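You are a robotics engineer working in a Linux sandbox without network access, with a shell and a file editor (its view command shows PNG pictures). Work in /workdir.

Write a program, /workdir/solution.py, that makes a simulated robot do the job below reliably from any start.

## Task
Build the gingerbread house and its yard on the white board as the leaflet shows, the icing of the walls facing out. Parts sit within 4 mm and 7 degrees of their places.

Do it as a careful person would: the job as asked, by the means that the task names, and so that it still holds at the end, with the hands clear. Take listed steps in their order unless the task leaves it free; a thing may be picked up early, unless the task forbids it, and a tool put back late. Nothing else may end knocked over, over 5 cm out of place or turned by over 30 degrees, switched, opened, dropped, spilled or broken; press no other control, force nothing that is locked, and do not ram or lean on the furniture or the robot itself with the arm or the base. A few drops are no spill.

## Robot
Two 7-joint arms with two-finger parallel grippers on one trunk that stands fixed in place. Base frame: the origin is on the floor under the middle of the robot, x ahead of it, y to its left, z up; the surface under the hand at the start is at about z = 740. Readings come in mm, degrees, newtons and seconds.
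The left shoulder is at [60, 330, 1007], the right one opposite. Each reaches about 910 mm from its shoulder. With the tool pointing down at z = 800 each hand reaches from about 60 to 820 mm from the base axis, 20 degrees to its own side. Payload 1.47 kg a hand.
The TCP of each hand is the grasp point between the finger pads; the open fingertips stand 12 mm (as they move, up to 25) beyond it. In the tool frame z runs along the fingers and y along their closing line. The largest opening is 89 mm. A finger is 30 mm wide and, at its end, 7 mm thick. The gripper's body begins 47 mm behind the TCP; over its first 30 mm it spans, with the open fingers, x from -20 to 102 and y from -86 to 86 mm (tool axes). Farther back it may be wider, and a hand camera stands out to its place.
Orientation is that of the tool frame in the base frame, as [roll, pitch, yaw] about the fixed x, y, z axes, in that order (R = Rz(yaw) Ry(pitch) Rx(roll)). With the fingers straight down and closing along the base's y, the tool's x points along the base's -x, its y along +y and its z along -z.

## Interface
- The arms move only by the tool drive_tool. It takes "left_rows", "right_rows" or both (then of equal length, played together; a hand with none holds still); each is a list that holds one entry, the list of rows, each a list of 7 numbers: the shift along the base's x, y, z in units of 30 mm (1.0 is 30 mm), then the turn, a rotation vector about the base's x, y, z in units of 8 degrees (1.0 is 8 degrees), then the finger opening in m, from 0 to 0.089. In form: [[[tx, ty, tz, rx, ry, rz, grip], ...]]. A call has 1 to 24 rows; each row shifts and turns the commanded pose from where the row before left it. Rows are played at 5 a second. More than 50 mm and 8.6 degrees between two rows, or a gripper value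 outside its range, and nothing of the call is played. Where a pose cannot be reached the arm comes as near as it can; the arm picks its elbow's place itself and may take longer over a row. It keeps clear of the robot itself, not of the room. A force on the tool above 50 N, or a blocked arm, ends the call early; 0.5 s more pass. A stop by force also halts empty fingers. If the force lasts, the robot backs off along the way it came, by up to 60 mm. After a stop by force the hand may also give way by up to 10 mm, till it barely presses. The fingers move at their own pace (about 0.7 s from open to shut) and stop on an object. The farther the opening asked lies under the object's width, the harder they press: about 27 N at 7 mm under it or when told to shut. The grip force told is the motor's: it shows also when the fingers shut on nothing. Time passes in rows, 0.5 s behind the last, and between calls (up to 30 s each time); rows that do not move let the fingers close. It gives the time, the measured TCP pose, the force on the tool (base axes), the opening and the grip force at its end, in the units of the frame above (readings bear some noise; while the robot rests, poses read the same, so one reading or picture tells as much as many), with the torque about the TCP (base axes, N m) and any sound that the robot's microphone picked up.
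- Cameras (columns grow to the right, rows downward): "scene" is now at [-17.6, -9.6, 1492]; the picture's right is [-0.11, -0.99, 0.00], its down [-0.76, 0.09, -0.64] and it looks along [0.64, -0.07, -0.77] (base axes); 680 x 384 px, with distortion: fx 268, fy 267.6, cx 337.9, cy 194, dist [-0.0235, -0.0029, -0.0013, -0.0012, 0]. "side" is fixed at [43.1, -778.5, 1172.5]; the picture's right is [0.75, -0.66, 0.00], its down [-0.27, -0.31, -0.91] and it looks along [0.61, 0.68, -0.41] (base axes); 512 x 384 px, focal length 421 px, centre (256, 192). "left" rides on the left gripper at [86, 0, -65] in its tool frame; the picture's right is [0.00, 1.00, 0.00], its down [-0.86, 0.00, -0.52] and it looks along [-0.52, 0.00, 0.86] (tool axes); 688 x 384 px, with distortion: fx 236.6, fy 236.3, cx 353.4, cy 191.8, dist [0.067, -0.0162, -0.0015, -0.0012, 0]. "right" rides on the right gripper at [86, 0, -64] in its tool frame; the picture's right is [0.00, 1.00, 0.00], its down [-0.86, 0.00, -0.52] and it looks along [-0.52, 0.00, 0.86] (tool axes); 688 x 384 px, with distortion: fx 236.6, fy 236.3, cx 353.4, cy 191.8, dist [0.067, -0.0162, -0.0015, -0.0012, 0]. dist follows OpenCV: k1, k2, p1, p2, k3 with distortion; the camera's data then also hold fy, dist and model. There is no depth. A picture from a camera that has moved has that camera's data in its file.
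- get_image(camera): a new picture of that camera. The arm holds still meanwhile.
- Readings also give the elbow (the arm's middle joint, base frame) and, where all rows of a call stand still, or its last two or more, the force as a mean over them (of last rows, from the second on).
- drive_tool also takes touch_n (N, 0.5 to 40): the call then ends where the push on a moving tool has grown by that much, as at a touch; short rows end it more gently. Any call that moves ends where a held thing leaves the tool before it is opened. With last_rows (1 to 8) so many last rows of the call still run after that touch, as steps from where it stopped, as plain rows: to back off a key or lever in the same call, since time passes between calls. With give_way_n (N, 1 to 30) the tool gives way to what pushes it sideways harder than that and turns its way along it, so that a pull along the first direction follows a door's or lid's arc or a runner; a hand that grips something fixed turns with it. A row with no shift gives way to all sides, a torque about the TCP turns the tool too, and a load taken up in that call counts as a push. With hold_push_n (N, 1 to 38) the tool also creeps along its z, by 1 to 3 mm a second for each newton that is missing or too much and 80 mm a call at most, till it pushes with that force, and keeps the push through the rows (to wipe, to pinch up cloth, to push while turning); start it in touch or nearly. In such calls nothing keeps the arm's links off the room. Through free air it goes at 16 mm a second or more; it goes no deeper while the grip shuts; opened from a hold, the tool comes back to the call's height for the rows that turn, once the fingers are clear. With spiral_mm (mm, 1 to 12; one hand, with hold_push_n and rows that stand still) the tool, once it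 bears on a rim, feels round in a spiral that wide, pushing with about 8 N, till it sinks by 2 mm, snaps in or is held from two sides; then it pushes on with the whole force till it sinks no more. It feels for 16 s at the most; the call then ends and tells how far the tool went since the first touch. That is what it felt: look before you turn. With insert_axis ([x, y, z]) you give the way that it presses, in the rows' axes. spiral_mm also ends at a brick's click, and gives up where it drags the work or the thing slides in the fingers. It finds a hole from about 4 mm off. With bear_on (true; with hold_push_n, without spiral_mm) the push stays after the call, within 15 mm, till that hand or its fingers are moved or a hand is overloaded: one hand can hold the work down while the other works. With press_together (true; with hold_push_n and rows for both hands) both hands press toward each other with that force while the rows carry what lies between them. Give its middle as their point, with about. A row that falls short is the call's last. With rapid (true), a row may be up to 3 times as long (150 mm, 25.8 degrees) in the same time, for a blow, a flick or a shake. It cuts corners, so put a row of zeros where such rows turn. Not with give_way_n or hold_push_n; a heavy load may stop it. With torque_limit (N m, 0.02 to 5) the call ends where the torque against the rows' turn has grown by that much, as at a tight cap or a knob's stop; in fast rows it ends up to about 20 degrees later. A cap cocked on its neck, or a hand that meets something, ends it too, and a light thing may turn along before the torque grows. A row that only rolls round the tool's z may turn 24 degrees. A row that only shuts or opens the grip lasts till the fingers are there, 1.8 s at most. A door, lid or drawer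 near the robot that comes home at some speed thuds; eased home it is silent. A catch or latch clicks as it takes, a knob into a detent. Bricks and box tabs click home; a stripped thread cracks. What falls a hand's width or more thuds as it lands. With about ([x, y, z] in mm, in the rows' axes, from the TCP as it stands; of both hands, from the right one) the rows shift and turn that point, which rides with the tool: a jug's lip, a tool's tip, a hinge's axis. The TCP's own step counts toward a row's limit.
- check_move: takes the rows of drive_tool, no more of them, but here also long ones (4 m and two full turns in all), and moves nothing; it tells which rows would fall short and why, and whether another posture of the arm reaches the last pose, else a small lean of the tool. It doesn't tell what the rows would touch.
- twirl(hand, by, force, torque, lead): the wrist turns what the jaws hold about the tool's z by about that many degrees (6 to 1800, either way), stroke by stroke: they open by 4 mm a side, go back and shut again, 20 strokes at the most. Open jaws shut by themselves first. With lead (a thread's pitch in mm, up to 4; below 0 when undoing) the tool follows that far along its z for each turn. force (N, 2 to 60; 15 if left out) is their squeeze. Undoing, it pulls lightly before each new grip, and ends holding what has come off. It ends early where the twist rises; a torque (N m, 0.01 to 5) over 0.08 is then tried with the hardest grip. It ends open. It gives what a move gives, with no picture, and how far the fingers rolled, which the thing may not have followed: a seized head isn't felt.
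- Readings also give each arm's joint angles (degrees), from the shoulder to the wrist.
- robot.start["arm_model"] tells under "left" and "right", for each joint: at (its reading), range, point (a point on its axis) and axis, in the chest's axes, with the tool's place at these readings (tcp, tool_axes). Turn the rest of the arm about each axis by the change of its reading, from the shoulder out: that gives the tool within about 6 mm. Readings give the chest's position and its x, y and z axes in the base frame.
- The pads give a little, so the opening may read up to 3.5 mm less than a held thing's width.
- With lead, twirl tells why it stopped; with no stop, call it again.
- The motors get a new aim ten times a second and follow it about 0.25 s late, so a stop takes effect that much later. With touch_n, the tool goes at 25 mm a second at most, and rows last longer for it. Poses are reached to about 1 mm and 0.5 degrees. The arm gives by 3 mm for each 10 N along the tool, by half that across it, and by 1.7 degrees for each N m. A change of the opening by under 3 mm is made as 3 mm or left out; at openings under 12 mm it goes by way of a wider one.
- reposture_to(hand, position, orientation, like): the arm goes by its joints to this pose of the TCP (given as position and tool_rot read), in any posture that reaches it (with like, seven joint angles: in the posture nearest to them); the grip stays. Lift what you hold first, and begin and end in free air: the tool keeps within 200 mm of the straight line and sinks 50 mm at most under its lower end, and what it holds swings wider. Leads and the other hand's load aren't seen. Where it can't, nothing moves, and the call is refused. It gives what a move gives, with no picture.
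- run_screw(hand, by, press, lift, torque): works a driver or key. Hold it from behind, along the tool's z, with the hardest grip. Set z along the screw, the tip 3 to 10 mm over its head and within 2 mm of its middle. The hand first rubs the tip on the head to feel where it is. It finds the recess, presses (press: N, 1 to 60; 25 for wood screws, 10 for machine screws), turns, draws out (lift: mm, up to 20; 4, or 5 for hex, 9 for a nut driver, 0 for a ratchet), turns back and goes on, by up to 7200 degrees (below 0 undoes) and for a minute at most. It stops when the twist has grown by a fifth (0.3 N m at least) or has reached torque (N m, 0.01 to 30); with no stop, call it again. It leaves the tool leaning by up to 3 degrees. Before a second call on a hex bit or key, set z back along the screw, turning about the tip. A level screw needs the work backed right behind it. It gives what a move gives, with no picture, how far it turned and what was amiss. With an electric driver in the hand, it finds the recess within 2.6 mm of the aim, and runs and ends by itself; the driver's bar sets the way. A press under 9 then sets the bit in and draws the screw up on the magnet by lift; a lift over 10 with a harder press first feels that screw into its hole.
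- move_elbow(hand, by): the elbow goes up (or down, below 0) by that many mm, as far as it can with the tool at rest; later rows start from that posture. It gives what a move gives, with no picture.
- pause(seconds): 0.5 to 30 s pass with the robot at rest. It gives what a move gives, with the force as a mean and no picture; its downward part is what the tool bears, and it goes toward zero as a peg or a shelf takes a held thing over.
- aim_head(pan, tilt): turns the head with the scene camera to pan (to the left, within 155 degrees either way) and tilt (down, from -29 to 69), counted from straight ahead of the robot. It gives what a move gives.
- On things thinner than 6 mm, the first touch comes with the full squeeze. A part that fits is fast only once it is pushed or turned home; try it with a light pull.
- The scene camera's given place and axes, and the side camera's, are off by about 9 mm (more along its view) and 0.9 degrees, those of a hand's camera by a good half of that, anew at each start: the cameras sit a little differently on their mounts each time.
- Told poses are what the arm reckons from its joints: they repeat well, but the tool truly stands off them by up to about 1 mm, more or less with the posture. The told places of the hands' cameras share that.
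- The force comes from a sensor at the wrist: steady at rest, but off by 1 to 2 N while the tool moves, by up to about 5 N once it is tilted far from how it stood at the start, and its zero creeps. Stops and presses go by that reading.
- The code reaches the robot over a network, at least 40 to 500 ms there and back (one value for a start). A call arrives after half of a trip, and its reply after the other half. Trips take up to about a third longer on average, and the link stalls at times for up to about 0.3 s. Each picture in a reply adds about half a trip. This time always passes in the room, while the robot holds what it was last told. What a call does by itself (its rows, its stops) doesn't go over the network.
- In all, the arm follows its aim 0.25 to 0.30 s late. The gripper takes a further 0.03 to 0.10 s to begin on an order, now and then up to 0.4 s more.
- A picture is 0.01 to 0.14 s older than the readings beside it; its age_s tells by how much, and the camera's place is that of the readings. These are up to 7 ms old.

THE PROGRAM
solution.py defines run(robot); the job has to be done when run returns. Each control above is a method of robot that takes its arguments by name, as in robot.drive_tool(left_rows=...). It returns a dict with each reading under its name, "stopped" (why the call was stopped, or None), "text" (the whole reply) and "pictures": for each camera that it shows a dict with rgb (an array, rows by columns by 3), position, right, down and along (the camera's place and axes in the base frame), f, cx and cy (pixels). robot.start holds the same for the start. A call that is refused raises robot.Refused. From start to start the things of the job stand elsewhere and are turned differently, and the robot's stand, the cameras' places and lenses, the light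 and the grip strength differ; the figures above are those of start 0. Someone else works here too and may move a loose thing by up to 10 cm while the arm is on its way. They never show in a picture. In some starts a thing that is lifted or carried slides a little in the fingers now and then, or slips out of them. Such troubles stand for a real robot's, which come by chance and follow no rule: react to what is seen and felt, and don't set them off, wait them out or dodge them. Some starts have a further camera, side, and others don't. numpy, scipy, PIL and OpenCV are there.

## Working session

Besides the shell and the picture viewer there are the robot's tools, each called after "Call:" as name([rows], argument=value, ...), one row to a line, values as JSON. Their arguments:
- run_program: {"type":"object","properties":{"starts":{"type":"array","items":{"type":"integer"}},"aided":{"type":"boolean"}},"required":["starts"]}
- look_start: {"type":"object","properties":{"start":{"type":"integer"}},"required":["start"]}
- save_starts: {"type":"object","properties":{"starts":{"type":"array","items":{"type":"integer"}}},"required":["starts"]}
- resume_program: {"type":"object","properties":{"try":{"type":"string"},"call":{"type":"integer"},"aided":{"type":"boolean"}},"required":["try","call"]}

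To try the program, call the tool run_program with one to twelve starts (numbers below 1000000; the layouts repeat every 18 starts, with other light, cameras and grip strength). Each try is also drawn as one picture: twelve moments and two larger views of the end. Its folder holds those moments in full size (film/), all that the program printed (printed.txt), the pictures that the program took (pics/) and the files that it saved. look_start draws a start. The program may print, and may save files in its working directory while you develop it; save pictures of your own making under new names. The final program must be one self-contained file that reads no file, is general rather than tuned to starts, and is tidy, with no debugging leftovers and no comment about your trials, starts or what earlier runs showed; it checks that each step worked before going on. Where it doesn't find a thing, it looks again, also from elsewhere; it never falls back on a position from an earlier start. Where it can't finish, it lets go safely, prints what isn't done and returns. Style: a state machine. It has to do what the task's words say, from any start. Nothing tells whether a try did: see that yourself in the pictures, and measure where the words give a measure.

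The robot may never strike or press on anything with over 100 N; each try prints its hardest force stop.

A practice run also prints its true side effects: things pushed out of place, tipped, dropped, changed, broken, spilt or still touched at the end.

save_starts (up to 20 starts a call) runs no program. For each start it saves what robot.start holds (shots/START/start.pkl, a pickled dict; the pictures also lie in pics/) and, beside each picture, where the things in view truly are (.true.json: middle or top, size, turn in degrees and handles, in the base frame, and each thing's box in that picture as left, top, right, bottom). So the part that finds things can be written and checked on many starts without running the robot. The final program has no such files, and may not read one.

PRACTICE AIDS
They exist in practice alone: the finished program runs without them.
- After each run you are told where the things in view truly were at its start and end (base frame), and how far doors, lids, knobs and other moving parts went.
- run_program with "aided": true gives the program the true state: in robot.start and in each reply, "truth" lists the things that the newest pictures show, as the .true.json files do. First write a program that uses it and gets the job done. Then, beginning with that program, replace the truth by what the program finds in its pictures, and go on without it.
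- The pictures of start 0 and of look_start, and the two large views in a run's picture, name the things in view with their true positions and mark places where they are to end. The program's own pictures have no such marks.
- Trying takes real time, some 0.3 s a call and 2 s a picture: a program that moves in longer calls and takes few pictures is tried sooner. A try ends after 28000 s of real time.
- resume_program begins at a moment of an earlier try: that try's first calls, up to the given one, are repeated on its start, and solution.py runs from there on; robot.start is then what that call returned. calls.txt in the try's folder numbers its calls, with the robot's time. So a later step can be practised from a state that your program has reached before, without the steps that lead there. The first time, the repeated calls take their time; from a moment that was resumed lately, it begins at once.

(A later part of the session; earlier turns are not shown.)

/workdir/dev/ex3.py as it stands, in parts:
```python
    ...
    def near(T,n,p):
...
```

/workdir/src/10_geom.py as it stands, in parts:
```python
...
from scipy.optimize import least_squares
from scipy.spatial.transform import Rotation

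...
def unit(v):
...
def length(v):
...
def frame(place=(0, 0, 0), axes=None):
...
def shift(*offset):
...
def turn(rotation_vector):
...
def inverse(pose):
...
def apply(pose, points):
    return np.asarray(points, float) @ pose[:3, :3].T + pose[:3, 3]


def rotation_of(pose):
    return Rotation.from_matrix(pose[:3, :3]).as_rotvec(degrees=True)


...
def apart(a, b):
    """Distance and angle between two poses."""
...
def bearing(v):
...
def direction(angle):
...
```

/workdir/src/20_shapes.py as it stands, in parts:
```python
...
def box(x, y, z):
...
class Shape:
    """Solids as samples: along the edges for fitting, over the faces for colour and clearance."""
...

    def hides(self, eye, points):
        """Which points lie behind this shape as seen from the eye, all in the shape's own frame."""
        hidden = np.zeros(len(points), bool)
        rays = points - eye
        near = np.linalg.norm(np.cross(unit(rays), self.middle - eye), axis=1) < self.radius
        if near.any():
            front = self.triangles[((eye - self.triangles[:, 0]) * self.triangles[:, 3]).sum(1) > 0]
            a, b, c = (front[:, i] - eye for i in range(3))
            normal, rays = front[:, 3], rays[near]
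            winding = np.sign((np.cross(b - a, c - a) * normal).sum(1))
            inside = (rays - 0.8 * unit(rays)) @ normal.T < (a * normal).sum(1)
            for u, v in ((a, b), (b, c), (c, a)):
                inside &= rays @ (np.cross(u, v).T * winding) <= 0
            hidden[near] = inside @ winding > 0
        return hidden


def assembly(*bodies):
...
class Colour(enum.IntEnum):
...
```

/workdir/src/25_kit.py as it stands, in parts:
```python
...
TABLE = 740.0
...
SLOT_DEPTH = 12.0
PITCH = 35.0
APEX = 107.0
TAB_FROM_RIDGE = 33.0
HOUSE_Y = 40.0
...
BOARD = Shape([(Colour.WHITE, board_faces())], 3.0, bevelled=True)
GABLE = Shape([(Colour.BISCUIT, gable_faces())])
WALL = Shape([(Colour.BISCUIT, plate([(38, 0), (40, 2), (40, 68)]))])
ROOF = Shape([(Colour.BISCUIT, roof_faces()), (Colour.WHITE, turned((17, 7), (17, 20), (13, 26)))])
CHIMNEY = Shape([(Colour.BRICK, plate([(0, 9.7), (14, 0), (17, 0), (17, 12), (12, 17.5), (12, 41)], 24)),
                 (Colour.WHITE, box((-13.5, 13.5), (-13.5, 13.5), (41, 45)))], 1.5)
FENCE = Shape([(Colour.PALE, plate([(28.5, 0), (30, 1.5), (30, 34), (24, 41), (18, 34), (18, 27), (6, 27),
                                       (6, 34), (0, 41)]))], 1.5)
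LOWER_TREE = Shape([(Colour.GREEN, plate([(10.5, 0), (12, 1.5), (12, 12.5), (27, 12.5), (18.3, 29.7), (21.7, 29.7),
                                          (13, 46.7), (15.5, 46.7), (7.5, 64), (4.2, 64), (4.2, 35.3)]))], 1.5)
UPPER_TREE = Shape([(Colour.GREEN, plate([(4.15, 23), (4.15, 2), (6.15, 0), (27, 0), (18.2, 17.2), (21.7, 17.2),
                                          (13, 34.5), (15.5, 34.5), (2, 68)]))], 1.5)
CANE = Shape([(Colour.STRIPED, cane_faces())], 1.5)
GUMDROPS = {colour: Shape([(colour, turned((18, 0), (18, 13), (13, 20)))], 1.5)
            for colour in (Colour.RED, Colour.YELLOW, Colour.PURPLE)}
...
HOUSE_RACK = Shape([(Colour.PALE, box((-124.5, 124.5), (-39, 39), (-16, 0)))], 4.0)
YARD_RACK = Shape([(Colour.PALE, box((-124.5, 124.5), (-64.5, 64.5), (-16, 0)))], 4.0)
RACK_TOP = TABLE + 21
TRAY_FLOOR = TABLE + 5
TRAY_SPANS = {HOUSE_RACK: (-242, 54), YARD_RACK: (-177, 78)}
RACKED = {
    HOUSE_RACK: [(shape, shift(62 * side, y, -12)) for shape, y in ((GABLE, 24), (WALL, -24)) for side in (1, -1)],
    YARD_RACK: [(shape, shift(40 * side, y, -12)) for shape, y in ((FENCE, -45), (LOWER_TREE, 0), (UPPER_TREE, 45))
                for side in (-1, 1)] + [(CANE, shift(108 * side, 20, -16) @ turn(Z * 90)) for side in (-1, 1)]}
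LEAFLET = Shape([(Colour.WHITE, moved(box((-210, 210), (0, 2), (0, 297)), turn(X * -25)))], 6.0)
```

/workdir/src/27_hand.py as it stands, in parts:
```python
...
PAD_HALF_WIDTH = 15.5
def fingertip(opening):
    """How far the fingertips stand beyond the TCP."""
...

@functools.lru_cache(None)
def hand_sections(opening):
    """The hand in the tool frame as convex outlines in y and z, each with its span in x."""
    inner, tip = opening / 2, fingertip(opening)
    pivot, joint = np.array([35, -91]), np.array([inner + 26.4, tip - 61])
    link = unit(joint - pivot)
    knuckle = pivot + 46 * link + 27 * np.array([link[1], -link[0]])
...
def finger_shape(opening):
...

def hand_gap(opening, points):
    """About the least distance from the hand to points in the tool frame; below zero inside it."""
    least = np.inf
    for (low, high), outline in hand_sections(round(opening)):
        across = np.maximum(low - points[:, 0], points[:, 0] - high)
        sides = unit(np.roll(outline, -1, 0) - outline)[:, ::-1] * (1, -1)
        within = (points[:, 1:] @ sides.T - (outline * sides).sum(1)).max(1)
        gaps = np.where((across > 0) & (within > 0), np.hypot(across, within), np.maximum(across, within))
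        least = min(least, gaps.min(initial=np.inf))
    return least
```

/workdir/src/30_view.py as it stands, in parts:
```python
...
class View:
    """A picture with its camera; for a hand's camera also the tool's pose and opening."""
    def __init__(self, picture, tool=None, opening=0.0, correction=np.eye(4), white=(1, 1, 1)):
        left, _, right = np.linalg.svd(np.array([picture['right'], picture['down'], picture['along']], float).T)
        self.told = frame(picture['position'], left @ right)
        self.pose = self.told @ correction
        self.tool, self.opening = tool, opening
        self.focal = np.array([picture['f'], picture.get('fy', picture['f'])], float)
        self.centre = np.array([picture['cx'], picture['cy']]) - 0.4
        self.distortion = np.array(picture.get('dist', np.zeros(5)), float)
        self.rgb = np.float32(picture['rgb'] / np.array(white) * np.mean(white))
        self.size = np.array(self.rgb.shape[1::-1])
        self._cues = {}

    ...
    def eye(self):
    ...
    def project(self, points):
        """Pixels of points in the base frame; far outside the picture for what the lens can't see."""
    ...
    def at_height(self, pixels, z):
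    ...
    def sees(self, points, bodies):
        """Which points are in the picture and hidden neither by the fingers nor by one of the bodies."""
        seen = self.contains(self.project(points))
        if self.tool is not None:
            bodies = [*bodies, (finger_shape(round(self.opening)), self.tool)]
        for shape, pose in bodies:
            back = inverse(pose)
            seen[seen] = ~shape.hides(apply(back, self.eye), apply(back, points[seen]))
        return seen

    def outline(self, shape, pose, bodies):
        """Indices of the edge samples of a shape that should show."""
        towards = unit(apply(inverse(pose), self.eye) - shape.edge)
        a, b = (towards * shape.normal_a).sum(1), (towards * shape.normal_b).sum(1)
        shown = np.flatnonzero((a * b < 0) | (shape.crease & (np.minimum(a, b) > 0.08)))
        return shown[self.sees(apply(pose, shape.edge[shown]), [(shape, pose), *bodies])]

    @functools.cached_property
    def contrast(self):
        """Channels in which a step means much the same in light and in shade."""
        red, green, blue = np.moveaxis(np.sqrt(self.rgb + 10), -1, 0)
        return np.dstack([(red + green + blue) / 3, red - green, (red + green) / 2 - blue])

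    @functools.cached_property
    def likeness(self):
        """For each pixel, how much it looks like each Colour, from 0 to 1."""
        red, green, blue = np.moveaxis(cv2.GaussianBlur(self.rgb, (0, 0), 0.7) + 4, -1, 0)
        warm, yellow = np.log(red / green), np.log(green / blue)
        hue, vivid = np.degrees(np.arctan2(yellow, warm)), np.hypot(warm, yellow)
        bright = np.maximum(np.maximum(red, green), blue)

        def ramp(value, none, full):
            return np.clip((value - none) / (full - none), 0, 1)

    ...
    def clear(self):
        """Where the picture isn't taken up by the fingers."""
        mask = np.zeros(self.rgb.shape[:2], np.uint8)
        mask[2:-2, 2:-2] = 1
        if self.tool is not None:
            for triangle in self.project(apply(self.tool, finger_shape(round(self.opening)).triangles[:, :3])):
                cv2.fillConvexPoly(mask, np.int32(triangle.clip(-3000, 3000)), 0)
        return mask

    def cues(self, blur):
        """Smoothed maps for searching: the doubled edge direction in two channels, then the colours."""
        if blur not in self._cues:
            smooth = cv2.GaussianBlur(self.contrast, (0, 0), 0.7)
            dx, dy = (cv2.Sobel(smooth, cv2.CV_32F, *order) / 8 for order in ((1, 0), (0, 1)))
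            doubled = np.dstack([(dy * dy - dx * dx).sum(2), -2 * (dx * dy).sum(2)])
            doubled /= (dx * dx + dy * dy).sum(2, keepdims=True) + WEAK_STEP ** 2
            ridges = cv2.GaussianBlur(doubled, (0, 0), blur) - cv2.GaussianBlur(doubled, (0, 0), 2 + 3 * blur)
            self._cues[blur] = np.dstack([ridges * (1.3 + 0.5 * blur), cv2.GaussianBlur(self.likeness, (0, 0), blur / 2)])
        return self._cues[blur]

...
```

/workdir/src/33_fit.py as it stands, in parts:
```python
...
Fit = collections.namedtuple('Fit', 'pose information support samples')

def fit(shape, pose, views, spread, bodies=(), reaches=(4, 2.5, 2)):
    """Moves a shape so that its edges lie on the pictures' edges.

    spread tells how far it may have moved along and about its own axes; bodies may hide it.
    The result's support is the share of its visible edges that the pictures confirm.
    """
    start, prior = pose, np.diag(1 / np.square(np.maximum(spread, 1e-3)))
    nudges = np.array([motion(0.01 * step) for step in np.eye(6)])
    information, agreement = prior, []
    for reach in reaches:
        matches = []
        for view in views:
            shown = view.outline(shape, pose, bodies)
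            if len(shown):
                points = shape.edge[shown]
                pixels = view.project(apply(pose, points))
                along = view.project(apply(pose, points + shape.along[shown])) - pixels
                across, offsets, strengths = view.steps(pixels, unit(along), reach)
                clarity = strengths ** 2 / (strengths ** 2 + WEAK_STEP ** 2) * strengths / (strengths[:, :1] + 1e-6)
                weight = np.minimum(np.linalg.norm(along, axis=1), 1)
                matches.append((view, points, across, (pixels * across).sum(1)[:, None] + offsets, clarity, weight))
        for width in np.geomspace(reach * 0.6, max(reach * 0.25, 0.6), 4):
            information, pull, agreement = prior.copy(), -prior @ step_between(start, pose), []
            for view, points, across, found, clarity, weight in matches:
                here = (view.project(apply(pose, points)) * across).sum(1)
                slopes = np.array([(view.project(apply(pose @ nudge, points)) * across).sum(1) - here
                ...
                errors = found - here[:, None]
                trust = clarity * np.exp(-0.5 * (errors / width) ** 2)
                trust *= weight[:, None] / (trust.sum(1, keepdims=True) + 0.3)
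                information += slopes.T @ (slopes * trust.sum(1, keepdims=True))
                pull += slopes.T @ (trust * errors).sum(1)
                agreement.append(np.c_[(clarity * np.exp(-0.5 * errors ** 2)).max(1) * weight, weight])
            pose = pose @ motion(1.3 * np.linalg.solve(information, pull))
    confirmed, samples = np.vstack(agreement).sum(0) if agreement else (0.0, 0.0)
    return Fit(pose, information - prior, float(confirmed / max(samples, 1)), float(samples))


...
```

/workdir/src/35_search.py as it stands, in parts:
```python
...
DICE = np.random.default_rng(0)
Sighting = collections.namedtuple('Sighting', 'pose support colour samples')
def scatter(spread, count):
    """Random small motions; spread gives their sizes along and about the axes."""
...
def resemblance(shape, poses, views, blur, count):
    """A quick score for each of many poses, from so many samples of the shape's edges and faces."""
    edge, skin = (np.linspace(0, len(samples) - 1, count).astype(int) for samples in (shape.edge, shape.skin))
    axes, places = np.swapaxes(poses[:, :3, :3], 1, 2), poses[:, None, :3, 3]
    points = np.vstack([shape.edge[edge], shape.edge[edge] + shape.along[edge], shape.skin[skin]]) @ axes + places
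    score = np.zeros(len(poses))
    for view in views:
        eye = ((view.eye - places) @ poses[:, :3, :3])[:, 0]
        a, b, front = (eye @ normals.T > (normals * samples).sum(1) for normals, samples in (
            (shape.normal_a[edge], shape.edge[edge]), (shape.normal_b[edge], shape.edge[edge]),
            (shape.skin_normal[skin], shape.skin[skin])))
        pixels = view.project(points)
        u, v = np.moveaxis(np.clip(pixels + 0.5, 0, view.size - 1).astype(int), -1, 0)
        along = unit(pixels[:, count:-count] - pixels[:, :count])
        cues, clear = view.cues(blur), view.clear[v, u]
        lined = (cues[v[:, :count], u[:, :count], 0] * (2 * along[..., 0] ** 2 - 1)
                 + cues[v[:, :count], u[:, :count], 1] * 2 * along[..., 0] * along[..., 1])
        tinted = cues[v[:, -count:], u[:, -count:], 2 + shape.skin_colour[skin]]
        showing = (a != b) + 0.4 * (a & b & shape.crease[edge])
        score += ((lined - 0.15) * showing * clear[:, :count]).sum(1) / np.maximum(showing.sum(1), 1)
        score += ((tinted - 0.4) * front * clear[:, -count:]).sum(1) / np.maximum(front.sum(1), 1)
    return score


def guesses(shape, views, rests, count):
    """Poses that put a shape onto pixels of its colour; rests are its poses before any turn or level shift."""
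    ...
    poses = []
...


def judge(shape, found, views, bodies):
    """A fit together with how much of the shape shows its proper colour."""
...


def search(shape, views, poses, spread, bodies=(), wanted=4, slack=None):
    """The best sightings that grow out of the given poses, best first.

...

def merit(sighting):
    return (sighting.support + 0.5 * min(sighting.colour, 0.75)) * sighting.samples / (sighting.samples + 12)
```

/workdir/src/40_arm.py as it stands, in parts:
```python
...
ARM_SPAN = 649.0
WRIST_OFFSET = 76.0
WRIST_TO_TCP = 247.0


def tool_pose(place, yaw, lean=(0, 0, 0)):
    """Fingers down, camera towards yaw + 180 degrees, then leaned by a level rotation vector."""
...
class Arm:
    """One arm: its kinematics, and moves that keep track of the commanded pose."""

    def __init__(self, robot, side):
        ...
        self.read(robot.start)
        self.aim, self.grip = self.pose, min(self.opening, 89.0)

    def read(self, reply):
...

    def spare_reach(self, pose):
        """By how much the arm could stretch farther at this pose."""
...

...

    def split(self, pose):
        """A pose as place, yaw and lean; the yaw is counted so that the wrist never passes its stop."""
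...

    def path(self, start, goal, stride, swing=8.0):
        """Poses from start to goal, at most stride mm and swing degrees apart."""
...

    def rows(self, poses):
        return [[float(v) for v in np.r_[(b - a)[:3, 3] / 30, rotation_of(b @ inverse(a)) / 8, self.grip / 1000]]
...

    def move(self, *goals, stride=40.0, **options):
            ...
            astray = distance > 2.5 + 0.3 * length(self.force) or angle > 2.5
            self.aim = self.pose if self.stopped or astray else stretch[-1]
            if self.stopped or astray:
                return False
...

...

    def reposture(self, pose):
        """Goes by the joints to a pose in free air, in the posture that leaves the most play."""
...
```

View /workdir/pics/t.png

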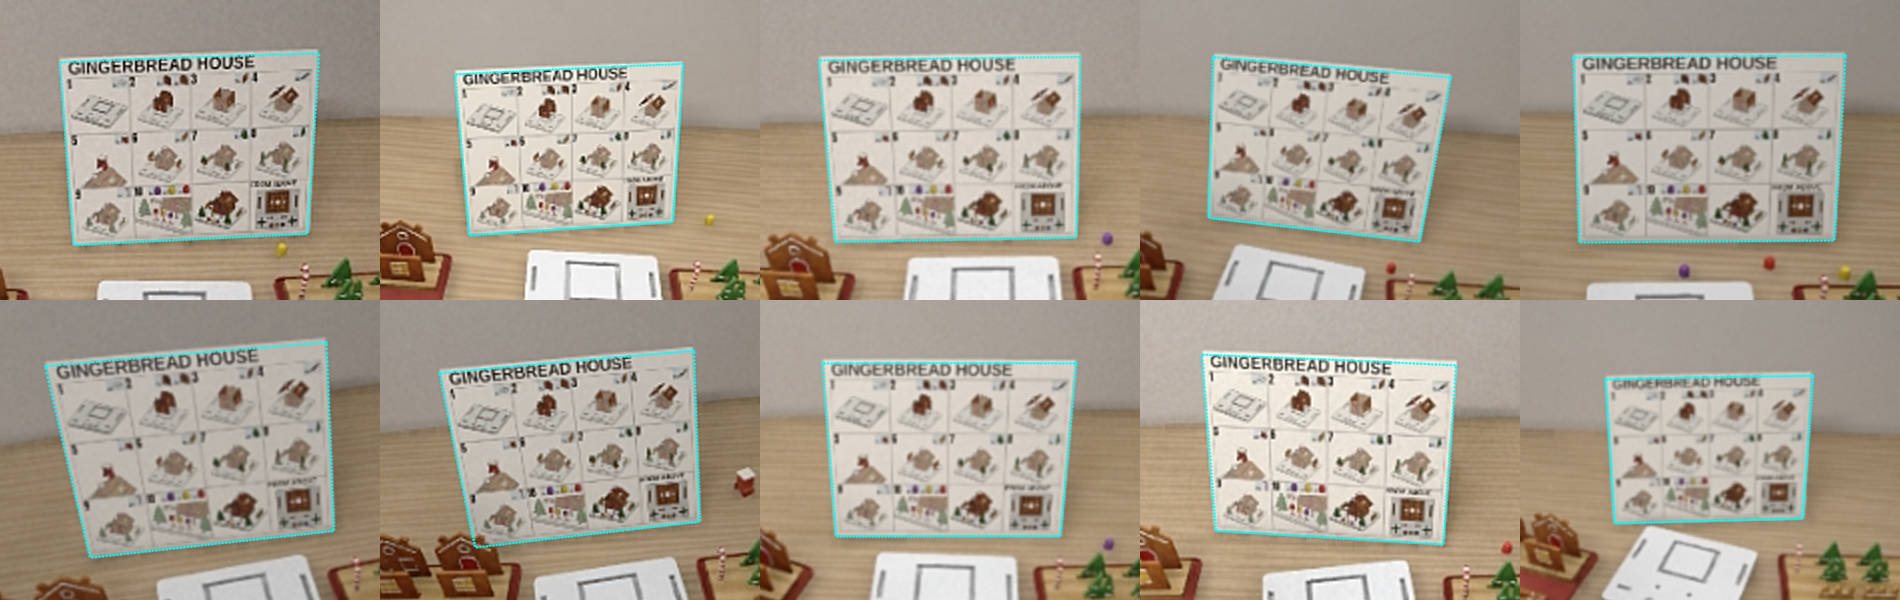

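```bash
cd /workdir/src; python - <<'E'
import re
def sub(f,a,b):
    s=open(f).read();assert s.count(a)==1,(f,a,s.count(a));open(f,'w').write(s.replace(a,b))
sub('25_kit.py',"turn(X * -25)))], 6.0)","shift(0, 0, 4) @ turn(X * -30)))], 6.0)")
sub('10_geom.py','''    return np.asarray(points, float) @ pose[:3, :3].T + pose[:3, 3]
''','''    return np.asarray(points, float) @ pose[:3, :3].T + pose[:3, 3]


def transposed(poses):
    return np.swapaxes(poses, -1, -2)
''')
sub('33_fit.py','''def fit(shape, pose, views, spread, bodies=(), reaches=(4, 2.5, 2)):
    """Moves a shape so that its edges lie on the pictures' edges.

    spread tells how far it may have moved along and about its own axes; bodies may hide it.
    The result's support is the share of its visible edges that the pictures confirm.
    """
    start, prior = pose, np.diag(1 / np.square(np.maximum(spread, 1e-3)))
''','''def fit(shape, pose, views, spread, bodies=(), pivot=None, reaches=(4, 2.5, 2)):
    """Moves a shape so that its edges lie on the pictures' edges.

    spread tells how far it may have moved along and about the axes of the pivot (if none is given:
    the base's axes, through its middle); bodies may hide it.
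    The result's support is the share of its visible edges that the pictures confirm.
    """
    start = shift(apply(pose, shape.middle)) if pivot is None else pivot
    pose, local = start, inverse(start) @ pose
    prior = np.diag(1 / np.square(np.maximum(spread, 1e-3)))
''')
sub('33_fit.py','''            shown = view.outline(shape, pose, bodies)
            if len(shown):
                points = shape.edge[shown]
                pixels = view.project(apply(pose, points))
                along = view.project(apply(pose, points + shape.along[shown])) - pixels
''','''            shown = view.outline(shape, pose @ local, bodies)
            if len(shown):
                points = apply(local, shape.edge[shown])
                pixels = view.project(apply(pose, points))
                along = view.project(apply(pose @ local, shape.edge[shown] + shape.along[shown])) - pixels
''')
sub('33_fit.py',"    return Fit(pose, information - prior,","    return Fit(pose @ local, information - prior,")
s=open('35_search.py').read()
i=s.index('def guesses');j=s.index('def judge');k=s.index('def search');l=s.index('def merit')
s=s[:i]+'''def guesses(shape, views, rests, bodies=(), count=20000):
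    """Poses that put a shape onto pixels of its colour which the bodies don't explain.

    rests are the shape's poses before any turn about the vertical or level shift.
    """
    colour = shape.skin_colour[0]
    weights = [(view.likeness[..., colour] * view.clear * view.beside(bodies)).ravel().astype(float) ** 2 + 1e-9
               for view in views]
    poses = []
    for view, weight in zip(views, weights):
        share = 1 + int(count * weight.sum() / sum(map(np.sum, weights)))
        v, u = np.divmod(DICE.choice(len(weight), share, p=weight / weight.sum()), view.size[0])
        some = scatter((0, 0, 0, 0, 0, 1e4), share) @ np.array(rests)[DICE.integers(len(rests), size=share)]
        spots = shape.skin[DICE.choice(np.flatnonzero(shape.skin_colour == colour), share)]
        spots = np.einsum('nij,nj->ni', some[:, :3, :3], spots) + some[:, :3, 3]
        some[:, :3, 3] += view.at_height(np.c_[u, v], spots[:, 2]) - spots
        poses.append(some)
    poses = np.vstack(poses)
    return poses[(np.abs(poses[:, :2, 3] - (600, 0)) < (400, 800)).all(1)]


def sight(shape, pose, views, spread, bodies=(), pivot=None, reaches=(4, 2.5, 2)):
    """Fits a shape, and tells also how much of it shows its proper colour."""
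    found, tints = fit(shape, pose, views, spread, bodies, pivot, reaches), [np.zeros(0)]
    for view in views:
        seen, u, v = view.faces(shape, found.pose, bodies)
        tints.append(view.likeness[v, u, shape.skin_colour[seen]])
    tints = np.hstack(tints)
    return Sighting(found.pose, found.support, float(tints.sum() / max(len(tints), 1)), found.samples)


def search(shape, poses, views, spread, bodies=(), pivot=None, tries=4):
    """The best sighting that grows out of the given poses; spread and pivot are those of fit."""
    if not len(poses):
        return Sighting(None, 0.0, 0.0, 0.0)
    nearest = min(length(apply(poses[0], shape.middle) - view.eye) for view in views)
    blurs = [6, 3, 1.5] if 240 * shape.radius / nearest > 110 else [3, 1.5, 1]
    for count, keep in ((30, 2500), (100, 400)):
        if len(poses) > keep:
            scores = [resemblance(shape, poses[i:i + 2000], views, blurs[0], count) for i in range(0, len(poses), 2000)]
            poses = poses[np.argsort(-np.hstack(scores))[:keep]]
    corners = np.array([(*shape.low, 1), (*shape.high, 1), (shape.low[0], *shape.high[1:], 1)])
    climbed = []
    while len(poses) and len(climbed) < 3 * tries:
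        pose = poses[0]
        poses = poses[np.linalg.norm(corners @ transposed(poses - pose), axis=2).max(1) > 0.25 * shape.radius + 5]
        for blur, scale in zip(np.repeat(blurs, 3), np.geomspace(1, 0.12, 9)):
            about = shift(apply(pose, shape.middle)) if pivot is None else pivot
            trials = np.vstack([[pose], about @ scatter(np.array(spread) * scale, 60) @ inverse(about) @ pose])
            scores = resemblance(shape, trials, views, blur, 160)
            pose = trials[scores.argmax()]
        climbed.append((scores.max(), pose))
    sightings = []
    for _, pose in sorted(climbed, key=lambda pair: -pair[0]):
        if len(sightings) < tries and all(max(apart(pose, other.pose)) > 4 for other in sightings):
            sightings.append(sight(shape, pose, views, spread, bodies, pivot, (blurs[0] + 1, 3, 2.5, 2)))
    return max(sightings, key=merit)


'''+s[l:]
s=s.replace("np.swapaxes(poses[:, :3, :3], 1, 2)","transposed(poses[:, :3, :3])")
open('35_search.py','w').write(s)
sub('30_view.py','''    @functools.cached_property
    def contrast(self):''','''    def faces(self, shape, pose, bodies):
        """Which of a shape's face samples should show, and their columns and rows."""
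        points = apply(pose, shape.skin)
        seen = (unit(apply(inverse(pose), self.eye) - shape.skin) * shape.skin_normal).sum(1) > 0.25
        seen[seen] = self.sees(points[seen], [(shape, pose), *bodies])
        return seen, *np.int32(self.project(points[seen]) + 0.5).T

    def beside(self, bodies):
        """A mask of the pixels that none of the bodies takes up."""
        mask = np.ones(self.rgb.shape[:2], np.uint8)
        for shape, pose in bodies:
            corners = apply(pose, shape.triangles[:, :3])
            for triangle in self.project(corners[((corners - self.eye) @ self.pose[:3, 2]).min(1) > 10]):
                cv2.fillConvexPoly(mask, np.int32(triangle.clip(-3000, 3000) + 0.5), 0)
        return cv2.erode(mask, np.ones((3, 3), np.uint8))

    @functools.cached_property
    def contrast(self):''')
s=open('30_view.py').read();i=s.index('        mask = np.zeros(self.rgb.shape[:2], np.uint8)');j=s.index('    def cues')
s=s[:i]+'''        mask = self.beside(self.fingers)
        mask[[0, -1]] = mask[:, [0, -1]] = 0
        return mask

'''+s[j:]
s=s.replace('''        if self.tool is not None:
            bodies = [*bodies, (finger_shape(round(self.opening)), self.tool)]
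        for shape, pose in bodies:
            back''','''        for shape, pose in (*bodies, *self.fingers):
            back''').replace("        self.tool, self.opening = tool, opening\n","        self.fingers = [] if tool is None else [(finger_shape(round(opening)), tool)]\n")
open('30_view.py','w').write(s)

s=open('40_arm.py').read()
i=s.index('    def spare_reach');j=s.index('    def split');k=s.index('    def rows');l=s.index('    def reposture')
s=s[:i]+'''    def spare_reach(self, poses):
        """By how much the arm could stretch farther at a pose, or at each of many."""
        axis = poses[..., :3, 2]
        wrist = poses[..., :3, 3] - WRIST_TO_TCP * axis - self.shoulder
        along, across = (wrist * axis).sum(-1), np.linalg.norm(np.cross(wrist, axis), axis=-1)
        return ARM_SPAN - np.hypot(along, across - WRIST_OFFSET)

    def strain(self, poses):
        """How awkward a pose is, or each of many; infinite where the arm can't take it."""
        outward = np.einsum('...i,...ij->...j', poses[..., :3, 3] - self.shoulder, poses[..., :3, :3])
        roll = np.degrees(np.abs(np.arctan2(outward[..., 1], outward[..., 0])))
        lean = np.degrees(np.arccos(np.clip(-poses[..., 2, 2], -1, 1)))
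        spare = self.spare_reach(poses)
        strain = (lean / 40) ** 2 + (roll / 140) ** 4 + (np.maximum(45 - spare, 0) / 25) ** 2
        return np.where((spare > LEAST_SPARE) & (roll < 160) & (lean < 66), strain, np.inf)

    def within_reach(self, pose, spare):
        """The pose, drawn towards the shoulder as far as it takes to leave so much spare reach."""
        inward = -direction(bearing(pose[:3, 3] - self.shoulder))
        for _ in range(60):
            if self.spare_reach(pose) < spare:
                pose = shift(6 * inward) @ pose
        return pose

'''+s[j:k]+'''    def drive(self, poses, **options):
        rows = [[float(v) for v in np.r_[(b - a)[:3, 3] / 30, rotation_of(b @ inverse(a)) / 8, self.grip / 1000]]
                for a, b in zip([self.pose] + poses, poses)]
        self.read(self.robot.drive_tool(**{f'{self.side}_rows': [rows]}, **options))

    def move(self, *goals, stride=35.0, **options):
        """Drives through the goals; tells whether it got to the end without a stop."""
        poses = []
        for start, goal in zip((self.pose,) + goals, goals):
            poses += self.path(start, goal, stride)
        for first in range(0, len(poses), 24):
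            self.drive(poses[first:first + 24], **options)
            if self.stopped or max(apart(self.pose, poses[:first + 24][-1])) > 5:
                return False
        return True

    def settle(self, goal, **options):
        """Moves to a goal and corrects what it missed by."""
        for _ in range(3):
            if not self.move(goal, **options):
                return False
            distance, angle = apart(self.pose, goal)
            if distance < 0.45 and angle < 0.25:
                break
        return True

    def set_grip(self, opening):
        self.grip = float(np.clip(opening, 0, 89))
        self.drive([self.pose] * 2)

    def look(self):
        picture = self.robot.get_image(camera=self.side)['pictures'][self.side]
        return View(picture, self.pose, self.opening, self.correction, self.white)

'''+s[l:]
s=s.replace("        self.aim = self.pose\n","").replace("        self.aim, self.grip = self.pose, min(self.opening, 89.0)\n","        self.grip = min(self.opening, 89.0)\n        self.correction, self.white = np.eye(4), (1, 1, 1)\n")
s=s.replace("WRIST_TO_TCP = 247.0\n","WRIST_TO_TCP = 247.0\nLEAST_SPARE = 6.0\n").replace("One arm: its kinematics, and moves that keep track of the commanded pose.","One arm: its kinematics, its moves and its camera.")
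open('40_arm.py','w').write(s)
E
cat > 45_table.py <<'E'
# ------------------------------------------------------------------ what is on the table


def tray(front, back):
    """The tray under a rack, in the rack's frame: its floor and its rims."""
    floor, rim = TRAY_FLOOR - RACK_TOP, TRAY_FLOOR - RACK_TOP + 9
    spans = [((-138, 138), (front, back), (floor - 5, floor))]
    spans += [(x, (front, back), (floor, rim)) for x in ((-138, -132), (132, 138))]
    spans += [((-132, 132), y, (floor, rim)) for y in ((front, front + 6), (back - 6, back))]
    return Shape([(Colour.TRAY, box(*span)) for span in spans], 4.0)


class Thing:
    """Something and where it is believed to be; it rides along with its carrier, if it has one."""

    def __init__(self, name, shape, carrier=None, local=None):
        self.name, self.shape, self.carrier, self.local = name, shape, carrier, local

    @property
    def pose(self):
        under = np.eye(4) if self.carrier is None else self.carrier.pose
        return None if self.local is None or under is None else under @ self.local

    def put(self, pose, carrier=None):
        self.carrier, self.local = carrier, pose if carrier is None else inverse(carrier.pose) @ pose


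class Seat(Thing):
    """A place for a part. The part goes in along the seat's z and is guided for the last entry mm."""

    def __init__(self, name, carrier, local, entry):
        super().__init__(name, None, carrier, local)
        self.entry = entry


class Part(Thing):
    def __init__(self, shape, goal, slot=None):
        super().__init__(goal.name, shape, *((slot.carrier, slot.local) if slot else ()))
        self.goal, self.slot, self.seat = goal, slot, slot

    @property
    def done(self):
        return self.seat is self.goal

    def way_out(self):
        """The shift that frees it from where it stands."""
        return self.seat.pose[:3, 2] * (self.seat.entry + HOVER) if self.seat else Z * HOVER


class Table:
    """Everything that the robot knows of; the parts are listed in the leaflet's order."""

    def __init__(self):
        self.board, self.leaflet = Thing('board', BOARD), Thing('leaflet', LEAFLET)
        self.racks = [Thing('house rack', HOUSE_RACK), Thing('yard rack', YARD_RACK)]
        self.trays = [Thing('tray', tray(*TRAY_SPANS[rack.shape]), rack, np.eye(4)) for rack in self.racks]
        slots = [(shape, Seat('rack', rack, local, -local[2, 3]))
                 for rack in self.racks for shape, local in RACKED[rack.shape]]
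        self.parts = []
        for name, shape, place, entry in STEPS:
            slot = next((slot for kind, slot in slots if kind is shape), None)
            slots = [pair for pair in slots if pair[1] is not slot]
            self.parts.append(Part(shape, Seat(name, self.board, place, entry), slot))

    def bodies(self, *without):
        things = [self.board, self.leaflet, *self.racks, *self.trays, *self.parts]
        return [(thing.shape, thing.pose) for thing in things if thing.pose is not None and thing not in without]

    def load(self, carrier):
        """A carrier with the parts on it as one shape, and the things that make it up."""
        parts = [part for part in self.parts if part.carrier is carrier]
        return assembly(*[(part.shape, part.local) for part in parts], (carrier.shape, np.eye(4))), [carrier, *parts]


class Obstacles:
    """Distances from the hand, or from what it holds, to the bodies and the table."""

    def __init__(self, bodies):
        self.points = np.vstack([apply(pose, shape.cloud) for shape, pose in bodies])
        self.slabs = []
        for shape, pose in bodies:
            if shape in (BOARD, HOUSE_RACK, YARD_RACK) or shape.skin_colour[0] == Colour.TRAY:
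                top = TRAY_FLOOR - RACK_TOP if shape.skin_colour[0] == Colour.TRAY else 0
                self.slabs.append((inverse(pose), shape.low, np.r_[shape.high[:2], top]))

    def above_ground(self, points):
        """The distance of each point from the table and from the flat things on it."""
        gaps = points[..., 2] - TABLE
        for back, low, high in self.slabs:
            gaps = np.minimum(gaps, box_gap(apply(back, points), low, high))
        return gaps

    def hand_gap(self, tool, opening):
        points = apply(inverse(tool), self.points)
        points = points[(np.abs(points - (25, 0, -105)) < (105, 120, 160)).all(1)]
        return min(hand_gap(opening, points), self.above_ground(apply(tool, hand_corners(round(opening)))).min())

    def load_gap(self, shape, pose):
        points = apply(inverse(pose), self.points)
        points = points[(np.abs(points - shape.middle) < (shape.high - shape.low) / 2 + 25).all(1)]
        return min(shape.distance(points), self.above_ground(apply(pose, shape.edge)).min())


def box_gap(points, low, high):
    beyond = np.maximum(low - points, points - high)
    return np.linalg.norm(np.maximum(beyond, 0), axis=-1) + np.minimum(beyond.max(-1), 0)


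E
cat > 50_grasps.py <<'E'
# ------------------------------------------------------------------ grasps

# How the jaws can close on each part: the direction, the middle along it, and the width.
FLAT = (Y, 0, 7)
TIERS = [FLAT, (X, 0, 43.4), (X, 0, 31)]
HOLDS = {GABLE: [FLAT, (X, 0, 76.4)], WALL: [FLAT, (X, 0, 80)], FENCE: [FLAT, (X, 0, 60)],
         LOWER_TREE: TIERS, UPPER_TREE: TIERS, CANE: [(Y, 0, 7.8), (X, 0, 7.8)], CHIMNEY: [(X, 0, 27), (Y, 0, 27)],
         ROOF: [(direction(angle), 0, 17) for angle in np.arange(0, 180, 22.5)] + [(X, 5.5, 77)],
         **{shape: [(Y, 0, 18)] for shape in GUMDROPS.values()}}
# The turns after which a part is as it was.
SYMMETRIES = {shape: np.array([turn(Z * angle) for angle in np.arange(0, 360, step)])
              for step, shapes in ((360, (GABLE, WALL, ROOF, CANE)), (180, (FENCE, LOWER_TREE, UPPER_TREE, CHIMNEY)),
                                   (22.5, GUMDROPS.values())) for shape in shapes}
JAW_PLAY = 6.0

Grasps = collections.namedtuple('Grasps', 'tool width contact size')


def open_for(width):
    return min(width + 2 * JAW_PLAY, 89.0)


def pad_places(touching, blocking, near, palm):
    """Where the pads can lie on a part, from its samples as depth and side in the hand's directions.

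    touching holds the samples that each of the two pads can meet, blocking those in the way of the fingers.
    Yields the fingertips' side and depth, the middle of the contact, and its size.
    """
    low, high = np.vstack(touching).min(0), np.vstack(touching).max(0)
    steps = np.maximum((high - low) / (12, 9), (1.5, 3.5))
    for side in (low[1] + high[1]) / 2 + steps[1] * np.arange(-4, 5):
        deepest = min(blocking[np.abs(blocking[:, 1] - side) < PAD_HALF_WIDTH + 2, 0].min(initial=np.inf) - 1,
                      near[np.abs(near[:, 1] - side) < 30, 0].min(initial=np.inf) + palm, high[0] + 14)
        for depth in np.arange(deepest, low[0] + 5, -steps[0])[:14]:
            patches = [spots[(np.abs(spots - (depth - 19.5, side)) < (18.5, PAD_HALF_WIDTH - 1)).all(1)]
                       for spots in touching]
            if min(map(len, patches)) >= 2:
                yield side, depth, np.vstack(patches).mean(0), min(length(patch.std(0)) for patch in patches)


@functools.lru_cache(None)
def grasps_of(shape):
    """Every way to take a part: the tool's pose and the middle of the contact in the part's frame."""
    found = []
    for closing, middle, width in HOLDS[shape]:
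        beside = shape.cloud @ closing - middle
        touching = [shape.cloud[np.abs(sign * beside - width / 2) < 0.7] for sign in (-1, 1)]
        blocking = shape.cloud[(np.abs(beside) > width / 2 + 0.8) & (np.abs(beside) < open_for(width) / 2 + 9)]
        tip = max(fingertip(width), fingertip(open_for(width)))
        for angle in range(0, 360, 10):
            approach = apply(turn(closing * angle), -Z)
            axes = np.array([approach, np.cross(closing, approach)])
            for side, depth, contact, size in pad_places([points @ axes.T for points in touching], blocking @ axes.T,
                                                         shape.cloud @ axes.T, tip + 40):
                tool = frame(closing * middle + (depth - tip, side) @ axes, np.c_[axes[1], closing, axes[0]])
                found += [(pose, width, closing * middle + contact @ axes, size) for pose in (tool, tool @ turn(Z * 180))]
    return Grasps(*map(np.array, zip(*found)))


def weakness(shape, grasps, pose):
    """How insecure each grasp is for a part that stands or lies in this pose."""
    down, lever = -pose[2, :3], shape.skin.mean(0) - grasps.contact
    twist = np.abs((np.cross(lever, down) * grasps.tool[:, :3, 1]).sum(1))
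    off_centre = np.abs(((grasps.contact - grasps.tool[:, :3, 3]) * grasps.tool[:, :3, 0]).sum(1))
    return (8 + 0.4 * twist) / (grasps.size + 0.5) + np.maximum(6 - lever @ down, 0) / 25 + off_centre / 40


E
python - <<'E'
def sub(f,a,b):
    s=open(f).read();assert s.count(a)==1,(f,a,s.count(a));open(f,'w').write(s.replace(a,b))
sub('25_kit.py','''LEAFLET = Shape(''','''

def both(name, shape, x, y, z, entry, left=0, right=0):
    return [(f'{side} {name}', shape, shift(x * sign, y, z) @ turn(Z * yaw), entry)
            for side, sign, yaw in (('left', -1, left), ('right', 1, right))]


# The leaflet's steps: each part's name and shape, its place on the board, and how far it slides in.
STEPS = [('door gable', GABLE, shift(0, HOUSE_Y - 45, -SLOT_DEPTH), 12),
         ('window gable', GABLE, shift(0, HOUSE_Y + 45, -SLOT_DEPTH) @ turn(Z * 180), 12),
         *both('wall', WALL, 46.5, HOUSE_Y, -SLOT_DEPTH, 76, -90, 90),
         *[(name, shape, place @ turn(Y * PITCH) @ shift(TAB_FROM_RIDGE, 0, 0), entry)
           for name, shape, place, entry in both('roof', ROOF, 0, HOUSE_Y, APEX - SLOT_DEPTH, 11, 180)],
         ('chimney', CHIMNEY, shift(0, HOUSE_Y, 105.8 - SLOT_DEPTH), 8),
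         *both('fence', FENCE, 109, HOUSE_Y, -SLOT_DEPTH, 12, -90, 90),
         *both('lower tree half', LOWER_TREE, 92, -72, -SLOT_DEPTH, 12),
         *both('upper tree half', UPPER_TREE, 92, -72, 0, 52, 90, 90),
         *both('candy cane', CANE, 32, -48, -SLOT_DEPTH, 12, 180),
         *[(f'{colour.name.lower()} gumdrop', shape, shift(x, -92, -2), 3)
           for x, (colour, shape) in zip((-32, 0, 32), GUMDROPS.items())]]
LEAFLET = Shape(''')
sub('27_hand.py','''def hand_gap(''','''@functools.lru_cache(None)
def hand_corners(opening):
    return np.vstack([np.insert(outline, 0, x, axis=1) for span, outline in hand_sections(opening) for x in span])


def hand_gap(''')
sub('20_shapes.py','''    def hides(self''','''    @functools.cached_property
    def tree(self):
        return cKDTree(self.cloud)

    def distance(self, points):
        """About the least distance of points, in the shape's own frame, from its surface."""
        return float(self.tree.query(points, distance_upper_bound=25)[0].min(initial=25))

    def hides(self''')
sub('10_geom.py','from scipy.spatial.transform','from scipy.spatial import cKDTree\nfrom scipy.spatial.transform')
E
cat > 55_plan.py <<'E'
# ------------------------------------------------------------------ planning

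HOVER = 10.0
BACK_OFF = 55.0
TRANSIT_GAP = 9.0

Plan = collections.namedtuple('Plan', 'cost arm seat grasp width pick_turn place_turn')


class End:
    """One end of a transfer: what it costs to have the hand there with each grasp, in each turn of the part."""

    def __init__(self, arm, shape, pose, way_out, obstacles):
        self.grasps, self.way_out, self.obstacles = grasps_of(shape), way_out, obstacles
        self.tools = (pose @ SYMMETRIES[shape])[:, None] @ self.grasps.tool
        strain = np.max([arm.strain(self.tools), arm.strain(shift(way_out) @ self.tools),
                         arm.strain(self.tools @ shift(0, 0, -BACK_OFF))], axis=0)
        for width in np.unique(self.grasps.width):
            chosen = (self.grasps.width == width) & np.isfinite(strain)
            tips = np.array([(x, y, fingertip(open_for(width)), 1) for x in (-PAD_HALF_WIDTH, PAD_HALF_WIDTH)
                             for y in np.array([-1, 1]) * (open_for(width) / 2 + 7)])
            strain[chosen] += crowding(obstacles.above_ground((tips @ transposed(self.tools[chosen]))[..., :3]).min(1), 1)
        self.costs = strain + weakness(shape, self.grasps, pose)

    def best(self, index, limit):
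        """The least cost of a grasp with the hand's clearance counted in, and the turn that has it."""
        best, opening = (limit, None), open_for(self.grasps.width[index])
        for turned in np.argsort(self.costs[:, index]):
            cost, tool = self.costs[turned, index], self.tools[turned, index]
            if cost >= best[0]:
                break
            gap = np.inf
            for pose in (tool, tool @ shift(0, 0, -15), tool @ shift(0, 0, -35), shift(self.way_out / 2) @ tool,
                         shift(self.way_out) @ tool, tool @ shift(0, 0, -BACK_OFF)):
                if cost + crowding(gap, 0) < best[0]:
                    gap = min(gap, self.obstacles.hand_gap(pose, opening))
            if cost + crowding(gap, 0) < best[0]:
                best = (cost + crowding(gap, 0), turned)
        return best


def crowding(gap, weight):
    """The cost of passing so near to something."""
    return np.where(gap > 1.0, 1.2 * (1 - weight) / np.maximum(gap, 1) ** 1.5, np.inf)


def plan_transfer(arms, shape, source, way_out, seat, obstacles, limit=30.0):
    """The best arm and grasp to take a part from its source pose to a seat, or None."""
    grasps, best = grasps_of(shape), None
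    for arm in arms:
        pick = End(arm, shape, source, way_out, obstacles)
        place = End(arm, shape, seat.pose, seat.pose[:3, 2] * (seat.entry + HOVER), obstacles)
        least = pick.costs.min(0), place.costs.min(0)
        for index in np.argsort(least[0] + least[1])[:1500]:
            if least[0][index] + least[1][index] >= limit - 0.1:
                break
            place_cost, place_turn = place.best(index, limit - least[0][index])
            pick_cost, pick_turn = pick.best(index, limit - place_cost) if place_turn is not None else (0, None)
            tool, width = grasps.tool[index], grasps.width[index]
            if pick_turn is not None and hand_gap(open_for(width), apply(inverse(tool), shape.cloud)) > 0.8:
                limit = pick_cost + place_cost
                best = Plan(limit, arm, seat, tool, width, SYMMETRIES[shape][pick_turn], SYMMETRIES[shape][place_turn])
    return best


def plan_route(arm, goal, obstacles, opening, load=None):
    """Waypoints from the arm's pose to a goal, as low as the obstacles allow, or None."""
    def gap(tool):
        least = obstacles.hand_gap(tool, opening)
        return least if load is None else min(least, obstacles.load_gap(load.shape, tool @ load.local))

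    def passable(tool):
        needed = min([TRANSIT_GAP] + [end_gap - 1 + 0.1 * length((tool - end)[:3, 3]) for end, end_gap in ends])
        return arm.spare_reach(tool) > LEAST_SPARE - 4 and gap(tool) > needed

    ends = [(end, gap(end)) for end in (arm.pose, goal)]
    routes = [[goal]]
    for rise, pull in sorted(itertools.product((0, 25, 50, 80, 120, 170), (0, 60, 130)), key=sum):
        height = max(arm.pose[2, 3], goal[2, 3]) + rise
        up, over = (arm.within_reach(shift(0, 0, height - end[2, 3]) @ end, LEAST_SPARE + 4) for end in (arm.pose, goal))
        middle = (arm.split(up) + arm.split(over)) / 2
        middle = tool_pose(middle[:3] - pull * direction(bearing(middle[:3] - arm.shoulder)), middle[3], middle[4:])
        routes.append([up, arm.within_reach(middle, 30), over, goal])
    for route in routes:
        poses = [pose for a, b in zip([arm.pose] + route, route) for pose in arm.path(a, b, 10, 5)]
        if all(passable(pose) for start in range(4) for pose in poses[start::4]):
            return route
    return None


def viewpoints(arm, target, distance, obstacles):
    """Poses of the tool from which its camera sees a spot, each from another side."""
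    outward = direction(bearing(target - arm.shoulder))
    for roll, away, aside in ((0, 30, 0), (70, 15, 0), (-70, 15, 0), (0, 12, 25), (0, 0, 0), (0, 12, -25)):
        pose = tool_pose((0, 0, 0), bearing(outward) + 180 + roll, np.cross(outward, Z) * away + outward * aside)
        for farther in range(0, 150, 25):
            placed = arm.within_reach(shift(target - apply(pose, (10, 0, distance + farther))) @ pose, 25)
            if obstacles.hand_gap(placed, arm.grip) > 35:
                yield placed
                break


E
cd ../dev; cat > lay.py <<'E'
from lib import *
class FakeRobot:
    def __init__(s,n): s.start=pickle.load(open(f'/workdir/shots/{n}/start.pkl','rb'))
def truths(n):
    T={}
    for f in glob.glob(f'/workdir/shots/{n}/**/*.true.json',recursive=True):
        d=json.load(open(f));d=d if isinstance(d,list) else [v for v in d.values() if isinstance(v,list)][0]
        for t in d: T[t['name'],tuple(t['centre'])]=t
    return list(T.values())
if __name__=='__main__':
    print(glob.glob('/workdir/shots/3/**/*',recursive=True));print(open(glob.glob('/workdir/shots/3/**/*scene.true.json',recursive=True)[0]).read()[:400])
    for n in range(18): print(n,collections.Counter(t['name'].split()[-1][:4] for t in truths(n)).most_common())
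    for sh,n in ((GABLE,'g'),(WALL,'w'),(ROOF,'r'),(CHIMNEY,'c'),(FENCE,'f'),(LOWER_TREE,'l'),(UPPER_TREE,'u'),(CANE,'ca'),(GUMDROPS[Colour.RED],'gum')):
        t=time.time();g=grasps_of(sh);print(n,len(g.tool),round(time.time()-t,1),collections.Counter(g.width.tolist()))
E
python lay.py
```

```text
['/workdir/shots/3/start.pkl', '/workdir/shots/3/pics', '/workdir/shots/3/pics/000_scene.png', '/workdir/shots/3/pics/000_left.json', '/workdir/shots/3/pics/000_left.png', '/workdir/shots/3/pics/000_side.true.json', '/workdir/shots/3/pics/000_scene.json', '/workdir/shots/3/pics/000_scene.true.json', '/workdir/shots/3/pics/000_right.true.json', '/workdir/shots/3/pics/000_right.png', '/workdir/shots/3/pics/000_left.true.json', '/workdir/shots/3/pics/000_side.json', '/workdir/shots/3/pics/000_right.json', '/workdir/shots/3/pics/000_side.png']
{"time_s": 0.0, "things": [{"name": "snow board", "centre": [703.0, 2.0, 749.0], "size": [246.0, 226.0, 18.0], "yaw": -92.0, "tilt": 0, "foot_top_z": [740.0, 758.0], "box": [300, 167, 378, 220]}, {"name": "window gable", "centre": [788.0, 410.0, 802.0], "size": [100.0, 7.0, 107.0], "yaw": -97.0, "tilt": 0, "foot_top_z": [749.0, 856.0], "box": [211, 149, 241, 172]}, {"name": "door gable", "centre":
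0 [('half', 4), ('gabl', 2), ('wall', 2), ('roof', 2), ('fenc', 2), ('cane', 2), ('boar', 1), ('chim', 1)]
1 [('half', 4), ('gabl', 2), ('wall', 2), ('roof', 2), ('fenc', 2), ('cane', 2), ('boar', 1), ('chim', 1)]
2 [('half', 4), ('gabl', 2), ('wall', 2), ('roof', 2), ('fenc', 2), ('cane', 2), ('boar', 1), ('chim', 1)]
3 [('half', 4), ('gabl', 2), ('wall', 2), ('roof', 2), ('fenc', 2), ('cane', 2), ('boar', 1), ('chim', 1)]
4 [('half', 4), ('gabl', 2), ('wall', 2), ('roof', 2), ('fenc', 2), ('cane', 2), ('boar', 1), ('chim', 1)]
5 [('half', 4), ('gabl', 2), ('wall', 2), ('roof', 2), ('fenc', 2), ('cane', 2), ('boar', 1), ('chim', 1)]
6 [('half', 4), ('gabl', 2), ('wall', 2), ('roof', 2), ('fenc', 2), ('cane', 2), ('boar', 1), ('chim', 1)]
7 [('half', 4), ('gabl', 2), ('wall', 2), ('roof', 2), ('fenc', 2), ('cane', 2), ('boar', 1), ('chim', 1)]
8 [('half', 4), ('gabl', 2), ('wall', 2), ('roof', 2), ('fenc', 2), ('cane', 2), ('boar', 1), ('chim', 1)]
9 [('half', 4), ('gabl', 2), ('wall', 2), ('roof', 2), ('fenc', 2), ('cane', 2), ('boar', 1), ('chim', 1)]
10 [('half', 4), ('gabl', 2), ('wall', 2), ('roof', 2), ('fenc', 2), ('cane', 2), ('boar', 1), ('chim', 1)]
11 [('half', 4), ('gabl', 2), ('wall', 2), ('roof', 2), ('fenc', 2), ('cane', 2), ('boar', 1), ('chim', 1)]
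12 [('half', 4), ('gabl', 2), ('wall', 2), ('roof', 2), ('fenc', 2), ('cane', 2), ('boar', 1), ('chim', 1)]
13 [('half', 4), ('gabl', 2), ('wall', 2), ('roof', 2), ('fenc', 2), ('cane', 2), ('boar', 1), ('chim', 1)]
14 [('half', 4), ('gabl', 2), ('wall', 2), ('roof', 2), ('fenc', 2), ('cane', 2), ('boar', 1), ('chim', 1)]
15 [('half', 4), ('gabl', 2), ('wall', 2), ('roof', 2), ('fenc', 2), ('cane', 2), ('boar', 1), ('chim', 1)]
16 [('half', 4), ('gabl', 2), ('wall', 2), ('roof', 2), ('fenc', 2), ('cane', 2), ('boar', 1), ('chim', 1)]
17 [('half', 4), ('gabl', 2), ('wall', 2), ('roof', 2), ('fenc', 2), ('cane', 2), ('boar', 1), ('chim', 1)]
g 4154 0.3 Counter({7.0: 3976, 76.4: 178})
w 12230 0.6 Counter({80: 7150, 7: 5080})
r 5072 0.4 Counter({77: 4462, 17: 610})
c 10882 0.4 Counter({27: 10882})
f 16580 0.7 Counter({60: 8958, 7: 7622})
l 8406 0.4 Counter({7.0: 7964, 43.4: 314, 31.0: 128})
u 7618 0.4 Counter({7.0: 7170, 43.4: 298, 31.0: 150})
ca 10526 0.4 Counter({7.8: 10526})
gum 8448 0.3 Counter({18: 8448})
```

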